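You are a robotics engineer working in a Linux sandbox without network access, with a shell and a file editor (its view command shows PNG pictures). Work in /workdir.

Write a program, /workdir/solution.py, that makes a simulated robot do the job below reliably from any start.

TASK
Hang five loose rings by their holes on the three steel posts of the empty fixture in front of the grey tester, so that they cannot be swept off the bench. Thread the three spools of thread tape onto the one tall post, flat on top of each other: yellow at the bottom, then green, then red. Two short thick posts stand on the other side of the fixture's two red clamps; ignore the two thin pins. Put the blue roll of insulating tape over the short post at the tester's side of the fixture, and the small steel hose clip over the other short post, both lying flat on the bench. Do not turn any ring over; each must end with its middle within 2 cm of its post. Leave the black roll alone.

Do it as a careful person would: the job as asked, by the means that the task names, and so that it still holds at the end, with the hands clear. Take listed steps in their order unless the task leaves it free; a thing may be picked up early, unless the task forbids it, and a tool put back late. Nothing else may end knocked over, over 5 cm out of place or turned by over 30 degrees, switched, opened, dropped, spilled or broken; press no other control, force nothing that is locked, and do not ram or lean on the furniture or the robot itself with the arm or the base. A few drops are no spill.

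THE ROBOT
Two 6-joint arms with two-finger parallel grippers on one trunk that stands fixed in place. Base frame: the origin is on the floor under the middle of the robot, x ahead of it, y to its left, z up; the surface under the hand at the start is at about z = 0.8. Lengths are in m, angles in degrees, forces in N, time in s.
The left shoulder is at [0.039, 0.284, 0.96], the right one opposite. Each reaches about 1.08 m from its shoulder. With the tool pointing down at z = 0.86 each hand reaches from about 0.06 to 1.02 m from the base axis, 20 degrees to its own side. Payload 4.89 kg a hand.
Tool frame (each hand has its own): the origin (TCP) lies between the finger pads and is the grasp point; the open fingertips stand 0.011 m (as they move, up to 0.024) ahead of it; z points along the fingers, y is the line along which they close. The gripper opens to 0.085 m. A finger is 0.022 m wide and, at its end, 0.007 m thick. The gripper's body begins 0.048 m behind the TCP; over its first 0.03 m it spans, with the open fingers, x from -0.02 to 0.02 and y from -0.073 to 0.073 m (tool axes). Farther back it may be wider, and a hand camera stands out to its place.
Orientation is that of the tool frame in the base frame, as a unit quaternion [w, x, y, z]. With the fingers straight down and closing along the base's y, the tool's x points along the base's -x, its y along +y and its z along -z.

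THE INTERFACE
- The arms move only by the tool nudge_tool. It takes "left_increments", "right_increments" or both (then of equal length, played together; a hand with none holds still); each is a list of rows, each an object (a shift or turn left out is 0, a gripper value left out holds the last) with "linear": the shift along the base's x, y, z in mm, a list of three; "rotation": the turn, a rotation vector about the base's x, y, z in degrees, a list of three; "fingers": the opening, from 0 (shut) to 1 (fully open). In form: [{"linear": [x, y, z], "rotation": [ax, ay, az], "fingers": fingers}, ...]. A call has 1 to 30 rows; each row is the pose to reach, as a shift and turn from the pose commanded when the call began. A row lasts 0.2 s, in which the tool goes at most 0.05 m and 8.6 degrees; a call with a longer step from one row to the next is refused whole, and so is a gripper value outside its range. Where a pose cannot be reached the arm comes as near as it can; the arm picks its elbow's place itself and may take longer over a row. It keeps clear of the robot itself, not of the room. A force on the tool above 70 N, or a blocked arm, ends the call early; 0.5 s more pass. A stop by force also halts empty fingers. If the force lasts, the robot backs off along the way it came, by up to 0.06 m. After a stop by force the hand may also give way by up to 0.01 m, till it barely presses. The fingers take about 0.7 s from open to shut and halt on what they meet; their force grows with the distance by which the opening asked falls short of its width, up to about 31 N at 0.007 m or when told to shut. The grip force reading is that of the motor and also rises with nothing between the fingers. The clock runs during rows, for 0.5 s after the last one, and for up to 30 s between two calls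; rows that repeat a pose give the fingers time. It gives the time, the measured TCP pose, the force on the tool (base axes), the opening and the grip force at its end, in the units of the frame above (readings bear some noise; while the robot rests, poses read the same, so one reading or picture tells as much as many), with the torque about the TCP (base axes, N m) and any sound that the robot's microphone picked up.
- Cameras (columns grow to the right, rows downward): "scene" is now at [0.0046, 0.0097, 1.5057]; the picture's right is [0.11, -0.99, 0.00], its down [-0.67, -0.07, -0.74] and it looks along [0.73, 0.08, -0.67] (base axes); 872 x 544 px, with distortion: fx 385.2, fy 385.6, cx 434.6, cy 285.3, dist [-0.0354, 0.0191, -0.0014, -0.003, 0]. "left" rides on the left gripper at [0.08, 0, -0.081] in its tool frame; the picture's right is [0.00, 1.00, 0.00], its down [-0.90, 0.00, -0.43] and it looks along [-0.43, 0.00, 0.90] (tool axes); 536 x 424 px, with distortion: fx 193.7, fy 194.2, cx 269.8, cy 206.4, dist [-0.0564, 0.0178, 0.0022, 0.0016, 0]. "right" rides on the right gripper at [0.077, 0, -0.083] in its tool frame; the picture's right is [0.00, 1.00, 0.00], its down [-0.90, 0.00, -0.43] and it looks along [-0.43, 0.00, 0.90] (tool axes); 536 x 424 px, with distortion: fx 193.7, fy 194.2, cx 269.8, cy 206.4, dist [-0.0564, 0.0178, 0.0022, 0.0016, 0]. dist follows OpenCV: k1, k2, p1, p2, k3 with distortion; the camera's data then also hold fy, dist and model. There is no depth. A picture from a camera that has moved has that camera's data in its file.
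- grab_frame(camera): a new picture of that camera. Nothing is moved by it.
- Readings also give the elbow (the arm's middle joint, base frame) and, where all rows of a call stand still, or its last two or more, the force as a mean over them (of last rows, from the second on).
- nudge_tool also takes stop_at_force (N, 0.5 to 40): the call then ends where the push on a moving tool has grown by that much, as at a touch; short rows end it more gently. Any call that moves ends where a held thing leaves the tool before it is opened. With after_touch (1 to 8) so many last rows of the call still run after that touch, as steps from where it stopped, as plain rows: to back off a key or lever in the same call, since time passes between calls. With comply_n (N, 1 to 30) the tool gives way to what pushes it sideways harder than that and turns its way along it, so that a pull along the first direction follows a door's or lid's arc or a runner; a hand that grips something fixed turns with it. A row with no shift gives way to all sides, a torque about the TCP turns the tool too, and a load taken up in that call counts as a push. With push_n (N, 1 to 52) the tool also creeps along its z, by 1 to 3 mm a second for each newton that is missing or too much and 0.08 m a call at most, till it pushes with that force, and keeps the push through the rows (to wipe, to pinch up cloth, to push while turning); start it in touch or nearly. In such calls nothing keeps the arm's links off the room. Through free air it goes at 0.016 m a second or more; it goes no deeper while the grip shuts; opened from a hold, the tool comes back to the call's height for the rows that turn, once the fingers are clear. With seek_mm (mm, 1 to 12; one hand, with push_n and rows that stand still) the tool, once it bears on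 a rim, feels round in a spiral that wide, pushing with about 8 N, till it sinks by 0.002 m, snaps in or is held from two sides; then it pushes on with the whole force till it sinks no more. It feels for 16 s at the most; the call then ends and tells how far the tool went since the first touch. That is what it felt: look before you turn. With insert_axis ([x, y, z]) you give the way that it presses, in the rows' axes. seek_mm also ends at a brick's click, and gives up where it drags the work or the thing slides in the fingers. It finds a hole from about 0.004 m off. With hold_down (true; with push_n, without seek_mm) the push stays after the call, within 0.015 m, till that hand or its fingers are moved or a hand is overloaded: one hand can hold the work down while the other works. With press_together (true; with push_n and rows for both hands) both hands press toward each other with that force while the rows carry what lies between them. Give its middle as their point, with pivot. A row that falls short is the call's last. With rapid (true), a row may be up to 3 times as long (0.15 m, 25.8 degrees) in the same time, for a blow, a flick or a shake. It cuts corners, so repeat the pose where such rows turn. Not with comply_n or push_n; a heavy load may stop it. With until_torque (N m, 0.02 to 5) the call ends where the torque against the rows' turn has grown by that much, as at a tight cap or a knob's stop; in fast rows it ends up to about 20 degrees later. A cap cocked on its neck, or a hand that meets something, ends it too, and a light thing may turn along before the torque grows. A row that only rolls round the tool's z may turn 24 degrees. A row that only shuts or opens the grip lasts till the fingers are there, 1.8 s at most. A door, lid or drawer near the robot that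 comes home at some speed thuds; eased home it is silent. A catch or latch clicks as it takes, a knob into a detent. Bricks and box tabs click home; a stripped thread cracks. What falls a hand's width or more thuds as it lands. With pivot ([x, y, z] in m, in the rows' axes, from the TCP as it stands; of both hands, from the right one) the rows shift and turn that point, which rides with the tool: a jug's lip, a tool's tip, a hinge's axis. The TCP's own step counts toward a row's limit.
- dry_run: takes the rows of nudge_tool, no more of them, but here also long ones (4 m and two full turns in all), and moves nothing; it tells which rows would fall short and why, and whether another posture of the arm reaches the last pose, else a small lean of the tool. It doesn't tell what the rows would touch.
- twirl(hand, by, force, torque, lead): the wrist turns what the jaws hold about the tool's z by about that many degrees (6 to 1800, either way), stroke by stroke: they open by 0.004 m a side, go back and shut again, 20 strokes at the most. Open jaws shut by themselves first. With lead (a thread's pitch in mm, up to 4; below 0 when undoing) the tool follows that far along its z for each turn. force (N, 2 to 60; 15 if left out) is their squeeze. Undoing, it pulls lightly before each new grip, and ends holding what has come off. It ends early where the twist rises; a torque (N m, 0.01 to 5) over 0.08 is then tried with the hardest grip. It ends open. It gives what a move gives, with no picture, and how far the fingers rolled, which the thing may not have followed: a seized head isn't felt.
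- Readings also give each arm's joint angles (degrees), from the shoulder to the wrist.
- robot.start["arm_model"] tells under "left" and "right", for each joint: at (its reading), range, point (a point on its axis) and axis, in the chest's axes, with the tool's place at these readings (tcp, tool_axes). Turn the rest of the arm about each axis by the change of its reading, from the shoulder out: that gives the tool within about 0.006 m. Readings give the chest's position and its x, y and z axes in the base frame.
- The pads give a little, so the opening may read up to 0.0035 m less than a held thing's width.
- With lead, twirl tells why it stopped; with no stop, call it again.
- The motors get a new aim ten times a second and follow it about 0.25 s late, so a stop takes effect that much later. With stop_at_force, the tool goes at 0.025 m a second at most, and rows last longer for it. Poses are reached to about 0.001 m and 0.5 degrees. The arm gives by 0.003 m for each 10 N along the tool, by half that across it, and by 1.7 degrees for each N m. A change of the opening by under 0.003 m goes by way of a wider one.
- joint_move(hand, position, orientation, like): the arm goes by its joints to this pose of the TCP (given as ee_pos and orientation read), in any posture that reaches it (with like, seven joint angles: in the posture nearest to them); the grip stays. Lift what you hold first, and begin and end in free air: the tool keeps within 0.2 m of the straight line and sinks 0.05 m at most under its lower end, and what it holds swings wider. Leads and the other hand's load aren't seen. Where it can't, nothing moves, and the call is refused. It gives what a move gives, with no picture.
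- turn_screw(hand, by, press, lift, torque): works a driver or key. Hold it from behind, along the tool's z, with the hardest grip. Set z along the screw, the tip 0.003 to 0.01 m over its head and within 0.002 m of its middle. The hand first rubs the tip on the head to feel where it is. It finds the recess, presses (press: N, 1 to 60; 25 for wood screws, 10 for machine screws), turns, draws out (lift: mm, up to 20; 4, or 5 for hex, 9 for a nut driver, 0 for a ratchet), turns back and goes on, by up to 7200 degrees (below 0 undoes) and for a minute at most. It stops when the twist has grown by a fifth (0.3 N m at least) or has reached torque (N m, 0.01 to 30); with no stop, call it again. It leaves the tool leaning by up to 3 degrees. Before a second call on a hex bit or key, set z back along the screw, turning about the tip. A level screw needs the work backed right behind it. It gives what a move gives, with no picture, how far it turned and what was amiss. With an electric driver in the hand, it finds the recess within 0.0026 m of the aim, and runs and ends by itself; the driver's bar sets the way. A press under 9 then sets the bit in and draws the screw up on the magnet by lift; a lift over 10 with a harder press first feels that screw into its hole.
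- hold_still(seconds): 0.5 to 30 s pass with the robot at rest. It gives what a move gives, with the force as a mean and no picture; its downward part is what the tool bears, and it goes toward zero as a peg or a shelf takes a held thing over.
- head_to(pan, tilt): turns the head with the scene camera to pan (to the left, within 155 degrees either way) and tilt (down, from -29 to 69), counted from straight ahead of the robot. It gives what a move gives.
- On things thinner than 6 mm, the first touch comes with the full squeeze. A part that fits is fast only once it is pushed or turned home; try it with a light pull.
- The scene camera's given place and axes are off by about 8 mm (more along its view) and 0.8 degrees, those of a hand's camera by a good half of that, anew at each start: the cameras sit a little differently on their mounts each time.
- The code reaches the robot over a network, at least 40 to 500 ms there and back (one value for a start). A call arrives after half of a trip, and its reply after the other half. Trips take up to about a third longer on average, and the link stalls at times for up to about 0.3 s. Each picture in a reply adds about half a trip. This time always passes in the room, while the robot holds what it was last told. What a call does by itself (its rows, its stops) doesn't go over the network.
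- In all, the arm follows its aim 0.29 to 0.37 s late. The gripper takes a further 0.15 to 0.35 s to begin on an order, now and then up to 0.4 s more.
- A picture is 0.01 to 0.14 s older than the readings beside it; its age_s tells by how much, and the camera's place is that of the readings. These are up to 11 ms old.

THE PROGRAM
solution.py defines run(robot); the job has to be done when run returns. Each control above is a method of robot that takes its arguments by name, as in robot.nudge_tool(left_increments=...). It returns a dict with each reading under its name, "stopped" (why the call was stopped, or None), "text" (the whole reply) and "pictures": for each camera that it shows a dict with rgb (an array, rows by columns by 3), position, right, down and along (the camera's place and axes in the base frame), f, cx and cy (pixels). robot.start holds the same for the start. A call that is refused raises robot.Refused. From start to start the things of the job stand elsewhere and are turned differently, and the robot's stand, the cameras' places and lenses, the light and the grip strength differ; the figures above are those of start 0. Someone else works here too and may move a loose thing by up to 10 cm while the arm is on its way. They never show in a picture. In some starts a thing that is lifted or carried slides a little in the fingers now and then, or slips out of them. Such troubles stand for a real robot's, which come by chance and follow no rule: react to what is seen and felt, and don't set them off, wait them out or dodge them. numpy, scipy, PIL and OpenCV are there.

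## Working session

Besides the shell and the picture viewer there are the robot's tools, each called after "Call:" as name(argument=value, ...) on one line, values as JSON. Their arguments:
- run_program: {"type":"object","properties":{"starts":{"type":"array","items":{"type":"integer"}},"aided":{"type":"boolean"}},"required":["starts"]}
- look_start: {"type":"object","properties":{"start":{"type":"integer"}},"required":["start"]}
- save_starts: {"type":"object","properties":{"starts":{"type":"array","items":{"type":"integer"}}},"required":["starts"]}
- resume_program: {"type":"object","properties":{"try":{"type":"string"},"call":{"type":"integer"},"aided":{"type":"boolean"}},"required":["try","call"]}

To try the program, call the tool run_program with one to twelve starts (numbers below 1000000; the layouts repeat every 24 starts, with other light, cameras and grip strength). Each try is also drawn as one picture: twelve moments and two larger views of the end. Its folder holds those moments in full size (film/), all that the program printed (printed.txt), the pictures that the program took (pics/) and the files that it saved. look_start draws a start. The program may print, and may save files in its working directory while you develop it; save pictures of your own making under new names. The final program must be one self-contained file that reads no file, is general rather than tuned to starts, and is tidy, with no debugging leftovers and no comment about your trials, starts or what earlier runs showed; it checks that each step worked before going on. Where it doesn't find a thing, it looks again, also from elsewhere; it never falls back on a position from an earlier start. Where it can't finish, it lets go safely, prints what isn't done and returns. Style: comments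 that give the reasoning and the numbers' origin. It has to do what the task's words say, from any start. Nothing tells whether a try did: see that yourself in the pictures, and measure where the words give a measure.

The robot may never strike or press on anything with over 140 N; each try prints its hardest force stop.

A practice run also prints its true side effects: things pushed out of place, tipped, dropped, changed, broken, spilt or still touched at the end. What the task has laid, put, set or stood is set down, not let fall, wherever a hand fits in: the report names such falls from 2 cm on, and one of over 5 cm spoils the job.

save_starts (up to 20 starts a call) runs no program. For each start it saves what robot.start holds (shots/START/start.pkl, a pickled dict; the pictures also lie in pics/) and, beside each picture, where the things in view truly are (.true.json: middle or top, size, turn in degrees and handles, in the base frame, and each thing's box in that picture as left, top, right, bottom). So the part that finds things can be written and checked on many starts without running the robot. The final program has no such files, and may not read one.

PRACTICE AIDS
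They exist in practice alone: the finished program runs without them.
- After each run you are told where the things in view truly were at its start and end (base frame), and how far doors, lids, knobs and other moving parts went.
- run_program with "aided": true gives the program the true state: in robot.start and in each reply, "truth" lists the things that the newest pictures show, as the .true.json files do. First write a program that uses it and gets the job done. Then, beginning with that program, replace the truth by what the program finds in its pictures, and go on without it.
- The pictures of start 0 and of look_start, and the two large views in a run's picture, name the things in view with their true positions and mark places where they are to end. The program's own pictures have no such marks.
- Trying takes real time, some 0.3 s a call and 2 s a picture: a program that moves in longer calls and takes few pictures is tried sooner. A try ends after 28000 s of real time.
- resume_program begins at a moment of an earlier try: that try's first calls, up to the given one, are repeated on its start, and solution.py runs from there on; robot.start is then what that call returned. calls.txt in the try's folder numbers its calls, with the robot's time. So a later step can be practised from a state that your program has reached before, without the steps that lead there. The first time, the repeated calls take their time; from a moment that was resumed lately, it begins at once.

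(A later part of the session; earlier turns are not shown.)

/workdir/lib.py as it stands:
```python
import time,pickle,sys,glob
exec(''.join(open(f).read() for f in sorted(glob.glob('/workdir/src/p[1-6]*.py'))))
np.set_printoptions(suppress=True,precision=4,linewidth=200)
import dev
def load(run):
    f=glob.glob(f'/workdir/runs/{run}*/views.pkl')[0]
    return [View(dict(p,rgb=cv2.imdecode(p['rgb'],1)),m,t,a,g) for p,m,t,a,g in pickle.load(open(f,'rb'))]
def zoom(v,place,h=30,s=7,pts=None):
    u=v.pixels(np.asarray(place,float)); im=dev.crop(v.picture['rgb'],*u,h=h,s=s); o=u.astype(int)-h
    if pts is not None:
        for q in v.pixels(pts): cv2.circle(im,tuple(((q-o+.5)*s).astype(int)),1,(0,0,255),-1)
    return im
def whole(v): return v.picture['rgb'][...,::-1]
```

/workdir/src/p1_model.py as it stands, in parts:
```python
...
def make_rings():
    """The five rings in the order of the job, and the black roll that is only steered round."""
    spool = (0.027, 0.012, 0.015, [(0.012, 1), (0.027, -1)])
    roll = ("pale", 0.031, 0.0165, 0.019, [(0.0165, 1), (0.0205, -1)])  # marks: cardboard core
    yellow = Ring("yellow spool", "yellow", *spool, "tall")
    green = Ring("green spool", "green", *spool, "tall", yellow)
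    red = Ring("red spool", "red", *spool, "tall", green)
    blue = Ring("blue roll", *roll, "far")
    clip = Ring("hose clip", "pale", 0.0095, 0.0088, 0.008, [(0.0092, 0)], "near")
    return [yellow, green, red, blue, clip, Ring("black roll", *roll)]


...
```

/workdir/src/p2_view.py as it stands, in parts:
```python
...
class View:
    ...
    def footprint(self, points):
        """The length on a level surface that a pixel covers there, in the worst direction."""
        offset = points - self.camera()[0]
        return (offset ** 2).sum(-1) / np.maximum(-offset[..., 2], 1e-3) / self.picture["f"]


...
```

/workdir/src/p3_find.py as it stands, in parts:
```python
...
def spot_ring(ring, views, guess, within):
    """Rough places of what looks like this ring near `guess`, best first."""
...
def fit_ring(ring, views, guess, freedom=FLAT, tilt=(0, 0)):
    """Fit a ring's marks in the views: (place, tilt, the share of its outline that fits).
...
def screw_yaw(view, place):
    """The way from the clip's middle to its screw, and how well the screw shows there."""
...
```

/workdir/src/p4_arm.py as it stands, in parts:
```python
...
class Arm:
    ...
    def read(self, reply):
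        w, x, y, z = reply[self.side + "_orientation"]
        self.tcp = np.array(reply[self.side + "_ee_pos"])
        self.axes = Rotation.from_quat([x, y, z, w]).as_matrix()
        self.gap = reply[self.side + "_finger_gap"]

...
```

```bash
cd /workdir && grep -vE "  stop" runs/009_start42/dbg.txt | cut -c1-200; grep -E "went since|^right_orient|mean force" runs/009_start42/printed.txt | grep -v left_
```

```text
  73  115 start [ 0.7667 -0.0479  0.8551 80.1832 -0.2491] 0.0182
  77  121 TEST 0 1.5 [2.  0.9 6.7]
  86  131   SEEK [-0.2  0.5 -0.3] [-0.4, -1.7, 0.4] [0.0, 0.01, -0.02] 0.0178 stopped in row 3 (right hand): it sank and bears again, or is held from two sides; the commanded pose is now the measured 
  87  131 look 0 right [ 0.767 -0.049  0.826 80.183 -0.06 ]
  92  137 TEST 90 3 [-0.2  2.8 21.6]
  96  142   SEEK [-0.8  2.5  3.5] [0.1, -0.4, 0.8] [0.01, -0.01, -0.02] 0.0178 stopped in row 3 (right hand): it sank and bears again, or is held from two sides; the commanded pose is now the measured
 101  146   SEEK [-2.   0.8  3.4] [0.8, 0.6, 0.5] [0.01, 0.0, 0.02] 0.0178 stopped in row 3 (right hand): it sank and bears again, or is held from two sides; the commanded pose is now the measured one
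 108  154   SEEK [ 0.2  0.5 -0.5] [0.5, 0.2, 0.7] [-0.03, 0.01, 0.02] 0.0178 stopped in row 3 (right hand): it sank and bears again, or is held from two sides; the commanded pose is now the measured o
 109  154 look 1 right [ 0.767 -0.049  0.826 79.699 -0.484]
 114  160 TEST 200 3.5 [-3.2 -1.2 21.4]
 119  166   SEEK [-1.8 -0.9  3.3] [-0.1, 0.4, 0.9] [-0.02, 0.0, -0.02] 0.0178 stopped in row 3 (right hand): it sank and bears again, or is held from two sides; the commanded pose is now the measured 
 126  173   SEEK [ 0.2  0.4 -0.4] [-2.0, -0.7, 0.6] [-0.02, -0.01, -0.02] 0.0178 stopped in row 3 (right hand): it sank and bears again, or is held from two sides; the commanded pose is now the measur
 127  173 look 2 right [ 0.767 -0.049  0.826 80.184 -0.484]
 134  182 TEST 300 2 [ 1.2 -1.5  3.4]
 142  191   SEEK [-0.5 -0.3 -0.5] [1.4, 0.9, 0.5] [0.02, -0.01, 0.0] 0.0178 stopped in row 3 (right hand): it sank and bears again, or is held from two sides; the commanded pose is now the measured on
 143  191 look 3 right [ 0.766 -0.05   0.826 79.611 -0.044]
 148  197 TEST 140 4.5 [-3.2  3.1 21.5]
 153  203   SEEK [-0.9  1.1  3.3] [0.2, 0.1, 0.6] [-0.04, -0.01, 0.01] 0.0178 stopped in row 3 (right hand): it sank and bears again, or is held from two sides; the commanded pose is now the measured 
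 160  210   SEEK [-0.8 -0.4 -0.4] [0.8, 0.6, 0.2] [-0.02, -0.02, 0.01] 0.0178 stopped in row 3 (right hand): it sank and bears again, or is held from two sides; the commanded pose is now the measured 
 161  210 look 4 right [ 0.766 -0.05   0.826 79.772  0.058]
 163  213 look 5 right [ 0.766 -0.05   0.856 79.772  0.067]
right_orientation: [0.001, -0.644, 0.765, -0.002]
right_mean force: [-0.93, 0.32, 5.4]
the right tool went since the first touch: [-0.0023, -0.0002, -0.0039]
right_orientation: [-0.004, -0.644, 0.765, -0.004]
right_mean force: [-0.47, -0.48, 3.59]
the right tool went since the first touch: [-0.0009, -0.0009, -0.018]
right_orientation: [0.003, -0.641, 0.768, -0.006]
right_mean force: [-0.41, -0.61, 5.65]
the right tool went since the first touch: [-0.0013, -0.0017, 0.0001]
right_orientation: [-0.003, -0.641, 0.768, -0.003]
right_mean force: [0.18, -0.13, 5.53]
the right tool went since the first touch: [0.0019, -0.0003, -0.0038]
right_orientation: [-0.003, -0.641, 0.768, -0.003]
right_mean force: [-0.48, -0.28, 3.98]
the right tool went since the first touch: [0.0013, 0.0005, -0.018]
right_orientation: [-0.003, -0.644, 0.765, -0.003]
right_mean force: [-0.09, 0.15, 5.49]
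the right tool went since the first touch: [0.0019, 0.0012, -0.0039]
right_orientation: [0.002, -0.64, 0.768, -0.003]
right_mean force: [-0.42, 0.34, 5.67]
the right tool went since the first touch: [-0.0019, 0.0013, -0.0039]
right_orientation: [0.0, -0.64, 0.768, -0.002]
right_mean force: [-0.53, 0.02, 4.0]
the right tool went since the first touch: [0.0025, -0.0017, -0.018]
right_orientation: [0.004, -0.641, 0.767, -0.004]
right_mean force: [0.48, -0.43, 5.33]
the right tool went since the first touch: [0.0, -0.0013, -0.0038]
```

```bash
cd /workdir && cat > t10.py <<'E'
from lib import *
import re
clip=make_rings()[4]
for r,held in (('008_start12',(-3.55,0,17.7)),('008_start42',(4.82,0.07,17.0))):
    V=load(r); txt=open(f'runs/{r}/dbg.txt').read()
    p=[np.array(m.split(),float) for m in re.findall(r'post \[([^\]]*)\]',txt)][2]
    print(r,p)
    for i,v in enumerate(V[11:22],11):
        e=v.tcp+v.axes@(np.array(held)/1000+(0,0,0.001))
        fits=[fit_ring(clip,[v],e+s*v.axes[:,0]) for s in (0,-.004,.004)]
        pl,t,sh=fit_ring(clip,[v],fits[0][0],(1,1,1e-5,.3,.3))
        print(i,'h %.0f'%((e[2]-.808)*1000),[(((f[0]-e)@v.axes*1000).round(1)[:2].tolist(),round(f[2],2)) for f in fits],'tilt',np.degrees(t).round(),round(sh,2))
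    for i,v in enumerate(V[22:],22):
        o=[]
        for z in (.808,.812):
            pl,t,sh=fit_ring(clip,[v],np.r_[p[:2],z]); o.append((((pl-p)*1000).round(1)[:2].tolist(),round(sh,2),[round(x,2) for x in screw_yaw(v,pl)]))
        print(i,o)
    for S in ((22,23),(22,24),(22,25),(23,25),(23,24,25)):
        vs=[V[i] for i in S]
        print(S,[round(fit_ring(clip,vs,np.r_[p[:2],z])[2],2) for z in (.808,.812)],[(round(f[0][2],4),round(f[2],2)) for z in (.808,.81,.812) for f in [fit_ring(clip,vs,np.r_[p[:2],z],(1,1,.01,1e-4,1e-4))]])
E
python3 t10.py
```

```text
008_start12 [0.7165 0.0465 0.82  ]
11 h 3 [([-0.7, 0.1], np.float64(1.0)), ([-0.7, -0.0], np.float64(1.0)), ([5.4, 0.2], 0.0)] tilt [-1. -0.] 1.0
12 h 28 [([-1.1, 0.4], np.float64(0.58)), ([-1.1, 0.4], np.float64(0.58)), ([4.0, -0.0], 0.0)] tilt [-1. -1.] 0.58
13 h 28 [([-1.8, 0.2], np.float64(0.83)), ([-1.8, 0.3], np.float64(0.83)), ([4.0, -0.0], 0.0)] tilt [-6.  4.] 0.84
14 h 29 [([-1.7, -0.8], np.float64(1.0)), ([-1.7, -0.8], np.float64(1.04)), ([5.7, 0.4], np.float64(0.46))] tilt [0. 1.] 1.0
15 h 29 [([-0.7, -0.6], np.float64(0.96)), ([-0.7, -0.6], np.float64(1.0)), ([7.0, -0.9], 0.0)] tilt [-1. -0.] 1.04
16 h 28 [([0.0, -0.0], np.float64(1.0)), ([0.0, 0.0], np.float64(1.04)), ([1.8, 4.1], np.float64(0.17))] tilt [ 0. -1.] 1.04
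17 h 26 [([-0.7, -0.6], np.float64(0.92)), ([-5.1, -2.7], np.float64(0.24)), ([5.2, -0.6], 0.0)] tilt [-1.  0.] 1.04
18 h 26 [([-0.6, -0.8], np.float64(0.88)), ([-0.5, -0.8], np.float64(0.88)), ([6.3, 1.0], 0.0)] tilt [-1. -0.] 0.88
19 h 26 [([-1.0, -0.6], np.float64(0.88)), ([-1.0, -0.6], np.float64(0.88)), ([4.0, -0.0], 0.0)] tilt [-2. -0.] 0.96
20 h 26 [([-1.0, -0.4], np.float64(0.96)), ([-0.9, -0.4], np.float64(0.96)), ([4.0, -0.0], 0.0)] tilt [-1. -0.] 1.08
21 h 4 [([-1.2, -0.5], np.float64(0.62)), ([-5.7, -2.6], np.float64(0.36)), ([4.0, 0.0], 0.0)] tilt [-4. -1.] 0.58
22 [([-0.3, 0.1], np.float64(0.77), [np.float64(82.0), np.float32(0.73)]), ([-0.6, -1.7], np.float64(0.62), [np.float64(82.0), np.float32(0.63)])]
23 [([-0.3, 0.2], np.float64(0.73), [np.float64(84.0), np.float32(0.72)]), ([-1.9, -0.1], np.float64(0.69), [np.float64(86.0), np.float32(0.63)])]
24 [([-0.1, 0.0], np.float64(0.9), [np.float64(78.0), np.float32(0.62)]), ([-0.9, 1.5], np.float64(0.92), [np.float64(78.0), np.float32(0.57)])]
25 [([0.3, 0.7], np.float64(0.58), [np.float64(80.0), np.float32(0.65)]), ([1.4, 1.9], np.float64(0.62), [np.float64(80.0), np.float32(0.6)])]
(22, 23) [np.float64(0.77), np.float64(0.49)] [(np.float64(0.8074), np.float64(0.75)), (np.float64(0.8074), np.float64(0.75)), (np.float64(0.8074), np.float64(0.75))]
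(22, 24) [np.float64(0.82), np.float64(0.52)] [(np.float64(0.808), np.float64(0.83)), (np.float64(0.8081), np.float64(0.83)), (np.float64(0.8081), np.float64(0.83))]
(22, 25) [np.float64(0.66), np.float64(0.5)] [(np.float64(0.807), np.float64(0.67)), (np.float64(0.807), np.float64(0.67)), (np.float64(0.8071), np.float64(0.68))]
(23, 25) [np.float64(0.68), np.float64(0.39)] [(np.float64(0.8069), np.float64(0.67)), (np.float64(0.8069), np.float64(0.67)), (np.float64(0.8068), np.float64(0.68))]
(23, 24, 25) [np.float64(0.74), np.float64(0.47)] [(np.float64(0.8077), np.float64(0.76)), (np.float64(0.8077), np.float64(0.75)), (np.float64(0.8077), np.float64(0.76))]
008_start42 [ 0.7662 -0.0525  0.82  ]
11 h 3 [([-0.6, -0.6], np.float64(0.96)), ([-0.7, -0.6], np.float64(0.96)), ([4.8, 3.6], np.float64(0.3))] tilt [ 1. -0.] 0.96
12 h 29 [([-0.5, -0.2], np.float64(0.75)), ([-4.0, -0.0], 0.0), ([5.3, 2.5], np.float64(0.36))] tilt [2. 3.] 0.79
13 h 28 [([-0.3, 0.1], np.float64(0.79)), ([-0.3, 0.1], np.float64(0.83)), ([5.2, 3.8], np.float64(0.33))] tilt [-3.  2.] 0.83
14 h 29 [([-1.3, 0.5], np.float64(0.75)), ([-1.3, 0.4], np.float64(0.75)), ([5.6, -1.0], np.float64(0.42))] tilt [-1.  1.] 0.71
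15 h 29 [([-1.7, -0.6], np.float64(0.92)), ([-1.7, -0.6], np.float64(0.92)), ([4.9, 0.3], np.float64(0.42))] tilt [-1. -0.] 0.92
16 h 29 [([-1.0, -0.8], np.float64(0.79)), ([-1.0, -0.9], np.float64(0.83)), ([4.7, 3.0], np.float64(0.27))] tilt [-1. -1.] 0.79
17 h 26 [([-1.4, 0.1], np.float64(0.96)), ([-1.4, 0.1], np.float64(1.0)), ([4.1, 3.2], np.float64(0.33))] tilt [-2. -1.] 1.0
18 h 26 [([-1.3, -0.2], np.float64(0.92)), ([-1.3, -0.1], np.float64(0.92)), ([4.6, -0.5], np.float64(0.38))] tilt [-0. -2.] 0.88
19 h 25 [([-1.4, -0.2], np.float64(0.92)), ([-1.5, -0.2], np.float64(0.92)), ([4.5, -0.8], 0.0)] tilt [-1.  0.] 0.92
20 h 26 [([-1.3, -0.3], np.float64(0.92)), ([-1.4, -0.3], np.float64(0.96)), ([4.6, -1.0], np.float64(0.38))] tilt [-1. -0.] 0.92
21 h 4 [([-1.6, -0.5], np.float64(0.67)), ([-1.6, -0.5], np.float64(0.67)), ([3.9, 4.3], np.float64(0.39))] tilt [-0.  1.] 0.67
22 [([1.3, 3.2], np.float64(0.58), [np.float64(-100.0), np.float32(0.71)]), ([1.0, 1.6], np.float64(0.71), [np.float64(-98.0), np.float32(0.71)])]
23 [([-1.0, -2.1], np.float64(0.48), [np.float64(-60.0), np.float32(0.27)]), ([0.7, 1.6], np.float64(0.62), [np.float64(-100.0), np.float32(0.71)])]
24 [([1.5, 0.4], np.float64(0.85), [np.float64(-100.0), np.float32(0.78)]), ([0.5, 1.7], np.float64(0.81), [np.float64(-100.0), np.float32(0.7)])]
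25 [([-0.2, 1.0], np.float64(0.54), [np.float64(-96.0), np.float32(0.76)]), ([0.8, 2.3], np.float64(0.54), [np.float64(-94.0), np.float32(0.68)])]
(22, 23) [np.float64(0.38), np.float64(0.67)] [(np.float64(0.8066), np.float64(0.36)), (np.float64(0.8063), np.float64(0.43)), (np.float64(0.8117), np.float64(0.67))]
(22, 24) [np.float64(0.56), np.float64(0.74)] [(np.float64(0.8113), np.float64(0.71)), (np.float64(0.8119), np.float64(0.71)), (np.float64(0.8119), np.float64(0.72))]
(22, 25) [np.float64(0.43), np.float64(0.62)] [(np.float64(0.8072), np.float64(0.44)), (np.float64(0.8072), np.float64(0.44)), (np.float64(0.8114), np.float64(0.62))]
(23, 25) [np.float64(0.45), np.float64(0.59)] [(np.float64(0.8074), np.float64(0.46)), (np.float64(0.8074), np.float64(0.46)), (np.float64(0.8117), np.float64(0.61))]
(23, 24, 25) [np.float64(0.49), np.float64(0.66)] [(np.float64(0.8117), np.float64(0.67)), (np.float64(0.8117), np.float64(0.68)), (np.float64(0.8118), np.float64(0.68))]
```

```bash
cd /workdir && sed -i 's/roll = ("pale", 0.031, 0.0165, 0.019, \[(0.0165, 1), (0.0205, -1)\])/roll = ("pale", 0.031, 0.0165, 0.019, [(0.0172, 1), (0.0203, -1)])/; s/\[(0.012, 1), (0.027, -1)\]/[(0.0122, 1), (0.027, -1)]/' src/p1_model.py && grep -n "0.0172\|0.0122" src/p1_model.py; grep -E "find|=====|TROUBLE" runs/007_start0/dbg.txt | cut -c1-190 | head -40
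cat > t11.py <<'E'
from lib import *
clip=make_rings()[4]
for r in ('007','008_start12','008_start42','008_start6'):
    V=load(r); print(r,len(V))
    for i,v in enumerate(V):
        if v.gap<0.025: continue
        out=[]
        for spot in spot_ring(clip,[v],np.r_[v.tcp[:2],0.808],0.2)[:12]:
            pl,_,sh=fit_ring(clip,[v],spot); y,p=screw_yaw(v,pl)
            if sh*min(p/.55,1)>0.33: out.append('(%.3f %.3f s%.2f p%.2f fp%.1f)'%(pl[0],pl[1],sh,p,1000*v.footprint(pl)))
        print(i,*out)
E
time python3 t11.py
```

```text
130:    spool = (0.027, 0.012, 0.015, [(0.0122, 1), (0.027, -1)])
131:    roll = ("pale", 0.031, 0.0165, 0.019, [(0.0172, 1), (0.0203, -1)])  # marks: cardboard core
  97  114   find yellow spool 0.42 True [0.6344 0.164  0.8149] [0. 0.] 0.0 F0.98
  98  114   find green spool 0.42 True [ 0.702  -0.0341  0.8149] [0. 0.] 0.0 F0.96
  99  114   find red spool 0.42 True [0.7176 0.0768 0.8149] [0. 0.] 0.0 F0.78 L0.81(z2 t1)
 101  114   find blue roll 0.42 True [ 0.5218 -0.1132  0.8189] [0. 0.] 0.0 F0.96
 110  114   find hose clip 0.42 True [ 0.6954 -0.1279  0.8089] [0. 0.] 40.0 F0.92
 111  114   find black roll 0.42 True [0.6204 0.2429 0.8189] [0. 0.] 0.0 F0.96 F1.00
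 117  114 ===== yellow spool
 134  155   find red spool 0.01 True [0.7177 0.0768 0.8149] [0. 0.] 0.0 F0.98
 136  155   find black roll 0.01 True [0.6207 0.2431 0.8189] [0. 0.] 0.0 F0.54 L0.65(z0 t1) F0.54 L0.65(z0 t1)
 136  155   find yellow spool 0.01 True [0.6345 0.1639 0.8149] [0. 0.] 0.0 F0.94
 166  196   find red spool 0.01 True [0.7179 0.0774 0.8149] [0. 0.] 0.0 F1.00
 167  196   find black roll 0.01 True [0.6212 0.243  0.8189] [0. 0.] 0.0 F1.00
 167  196   find yellow spool 0.01 True [0.8407 0.1476 0.8149] [0. 0.] 0.0 F0.85
 167  196 ===== green spool
 177  212   find hose clip 0.01 True [ 0.6944 -0.128   0.8089] [0. 0.] 40.0 F1.00 F1.00
 177  212   find green spool 0.01 True [ 0.7015 -0.0341  0.8149] [0. 0.] 0.0 F0.94
 208  252   find red spool 0.01 True [0.7183 0.0775 0.8149] [0. 0.] 0.0 F1.00
 209  252   find black roll 0.01 True [0.6216 0.243  0.8189] [0. 0.] 0.0 F1.00
 209  252   find green spool 0.01 True [0.8405 0.1478 0.8299] [0. 0.] 0.0 F0.88
 209  252 ===== red spool
 220  265   find red spool 0.01 True [0.7176 0.077  0.8149] [0. 0.] 0.0 F0.98
 253  307   find red spool 0.01 True [0.8414 0.1466 0.8449] [0. 0.] 0.0 F0.97
 253  307 ===== blue roll
 270  331   find hose clip 0.01 True [ 0.6936 -0.1279  0.8089] [0. 0.] 44.0 F0.83
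 270  331   find blue roll 0.01 True [ 0.5218 -0.113   0.8189] [0. 0.] 0.0 F0.71 L0.83(z1 t0) F0.71 L0.83(z1 t0)
 303  372   find blue roll 0.01 True [ 0.9043 -0.0039  0.8189] [0. 0.] 0.0 F0.82
 303  372 ===== hose clip
 311  387   find black roll 0.01 True [0.6206 0.2395 0.8189] [0. 0.] 0.0 F0.98
 311  387   find hose clip 0.01 True [ 0.6947 -0.1281  0.8089] [0. 0.] 38.0 F1.00
 338  417   find hose clip 0.01 True [0.819  0.0088 0.8308] [-3. 64.] 64.0 F0.33 L0.71(z22 t64)
 350  433   find hose clip 0.01 False [0.819  0.0088 0.8308] [-3. 64.] 64.0 F0.52 L0.58(z4 t12) F0.17 L0.35(z14 t38)
 352  433   find hose clip 0.13 False [0.819  0.0088 0.8308] [-3. 64.] 64.0 F0.58 F0.46 F0.54 F0.58 L0.52(z7 t15) F0.52 L0.65(z23 t10) F0.00 F0.00 F0.00
 371  460   find hose clip 0.01 False [0.819  0.0088 0.8308] [-3. 64.] 64.0 F0.29 L0.46(z-3 t23)
 372  460   find hose clip 0.13 False [0.819  0.0088 0.8308] [-3. 64.] 64.0 F0.31 F0.23 L0.29(z6 t12)
 378  460   find hose clip 0.3 False [0.819  0.0088 0.8308] [-3. 64.] 64.0 F0.00 F0.00 L0.00(z0 t0) F0.00 F0.31 F0.00 F0.00 F0.00 F0.00 L0.00(z0 t0)
 389  473   find hose clip 0.01 False [0.819  0.0088 0.8308] [-3. 64.] 64.0 F0.58 L0.62(z3 t20)
 390  473   find hose clip 0.13 False [0.819  0.0088 0.8308] [-3. 64.] 64.0 F0.38 F0.23 L0.50(z-24 t22) F0.35
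 400  473   find hose clip 0.3 True [0.901  0.0014 0.8089] [0. 0.] -152.0 F0.00 F0.58 F0.00 F0.00 F0.60 F0.00 F0.00 F0.00 F0.00 F0.00
 404  473 TROUBLE no hand can get at the hose clip 
 408  473 TROUBLE no hand can get at the hose clip 
007 39
0
1
2 (0.694 -0.129 s0.90 p0.86 fp2.1) (0.780 0.046 s0.62 p0.60 fp1.7)
3
4
5
6 (0.695 -0.128 s0.92 p0.73 fp1.7)
7 (0.695 -0.128 s0.96 p0.76 fp2.2) (0.878 -0.355 s0.48 p0.46 fp2.3)
8 (0.695 -0.128 s0.98 p0.78 fp2.1) (0.935 0.050 s0.40 p0.47 fp1.8) (0.764 0.050 s0.65 p0.34 fp1.2)
9
10 (0.970 0.084 s0.50 p0.42 fp2.4)
11 (0.695 -0.128 s0.96 p0.73 fp2.2)
12
13 (1.005 0.031 s0.52 p0.54 fp3.0)
14 (0.784 0.012 s0.46 p0.48 fp1.8)
15 (0.964 0.034 s0.46 p0.43 fp1.6)
16
17
18
19
20 (0.694 -0.129 s1.00 p0.29 fp1.6)
21
22
23 (0.710 -0.002 s0.50 p0.52 fp3.2)
24
25 (0.919 0.063 s0.62 p0.33 fp4.3)
26 (0.752 0.007 s0.56 p0.50 fp2.6)
27 (0.791 0.066 s0.58 p0.32 fp1.7) (0.754 0.014 s0.53 p0.40 fp2.4)
28 (0.695 -0.128 s0.83 p0.82 fp3.2)
29
30 (0.983 0.119 s0.56 p0.63 fp2.9)
31
32 (0.695 -0.128 s0.98 p0.73 fp1.0)
33 (0.695 -0.128 s1.00 p0.72 fp0.8)
35 (0.826 0.016 s0.42 p0.48 fp1.0)
36 (0.744 0.092 s0.58 p0.42 fp2.0) (0.815 0.011 s0.48 p0.63 fp1.1)
37
38
008_start12 26
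0 (0.576 0.029 s1.00 p0.64 fp1.5) (0.666 0.097 s0.50 p0.48 fp1.2)
1
2 (0.576 0.029 s0.96 p0.72 fp1.6) (0.866 0.132 s0.38 p0.57 fp2.3)
3 (0.639 0.118 s0.54 p0.34 fp1.9)
4 (0.575 0.029 s0.96 p0.74 fp1.0)
5 (0.454 -0.131 s0.50 p0.40 fp2.8) (0.575 0.029 s0.94 p0.74 fp1.0)
6 (0.575 0.029 s1.00 p0.78 fp1.1)
7 (0.575 0.030 s1.00 p0.67 fp1.1) (0.670 0.085 s0.68 p0.28 fp1.8)
8 (0.575 0.030 s1.00 p0.67 fp1.1) (0.443 0.034 s0.46 p0.49 fp2.0)
9 (0.576 0.029 s1.00 p0.78 fp1.0)
10 (0.575 0.029 s1.00 p0.73 fp0.8)
22 (0.894 0.129 s0.62 p0.38 fp2.9) (0.657 0.125 s0.58 p0.36 fp1.7)
23
24
25 (0.681 0.099 s0.62 p0.49 fp1.1)
008_start42 26
0 (0.923 0.000 s0.54 p0.34 fp2.2) (0.616 -0.128 s0.96 p0.67 fp1.8) (0.904 -0.001 s0.67 p0.42 fp2.0)
1
2 (0.616 -0.128 s0.92 p0.75 fp1.6) (0.796 0.154 s0.54 p0.45 fp3.3)
3 (0.616 -0.128 s0.98 p0.77 fp2.4) (0.695 0.016 s0.56 p0.65 fp1.9)
4 (0.615 -0.128 s0.94 p0.69 fp1.1)
5 (0.615 -0.129 s0.96 p0.66 fp1.1)
6 (0.615 -0.129 s1.00 p0.63 fp1.1)
7 (0.615 -0.129 s1.00 p0.62 fp1.1)
8 (0.615 -0.128 s0.98 p0.73 fp1.1)
9 (0.616 -0.129 s0.98 p0.75 fp1.0)
10 (0.615 -0.129 s0.98 p0.76 fp0.9)
22 (0.707 0.030 s0.50 p0.47 fp1.7)
23 (0.757 0.021 s0.46 p0.68 fp1.4)
24
25
008_start6 16
0 (0.666 0.000 s0.44 p0.52 fp1.2)
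1
2 (0.846 0.036 s0.71 p0.36 fp2.2) (0.867 0.034 s0.46 p0.54 fp2.3)
3
4 (0.469 -0.121 s0.98 p0.63 fp1.1)
5 (0.469 -0.121 s0.98 p0.60 fp1.0)
6 (0.470 -0.121 s1.00 p0.57 fp1.1)
7 (0.469 -0.121 s1.00 p0.63 fp1.1) (0.346 0.034 s0.53 p0.52 fp2.7)
8 (0.469 -0.121 s0.98 p0.53 fp1.1)
9 (0.469 -0.121 s1.00 p0.65 fp0.9)
10 (0.470 -0.121 s1.00 p0.72 fp0.8)
real	2m23.149s
user	1m57.855s
sys	0m25.701s
```

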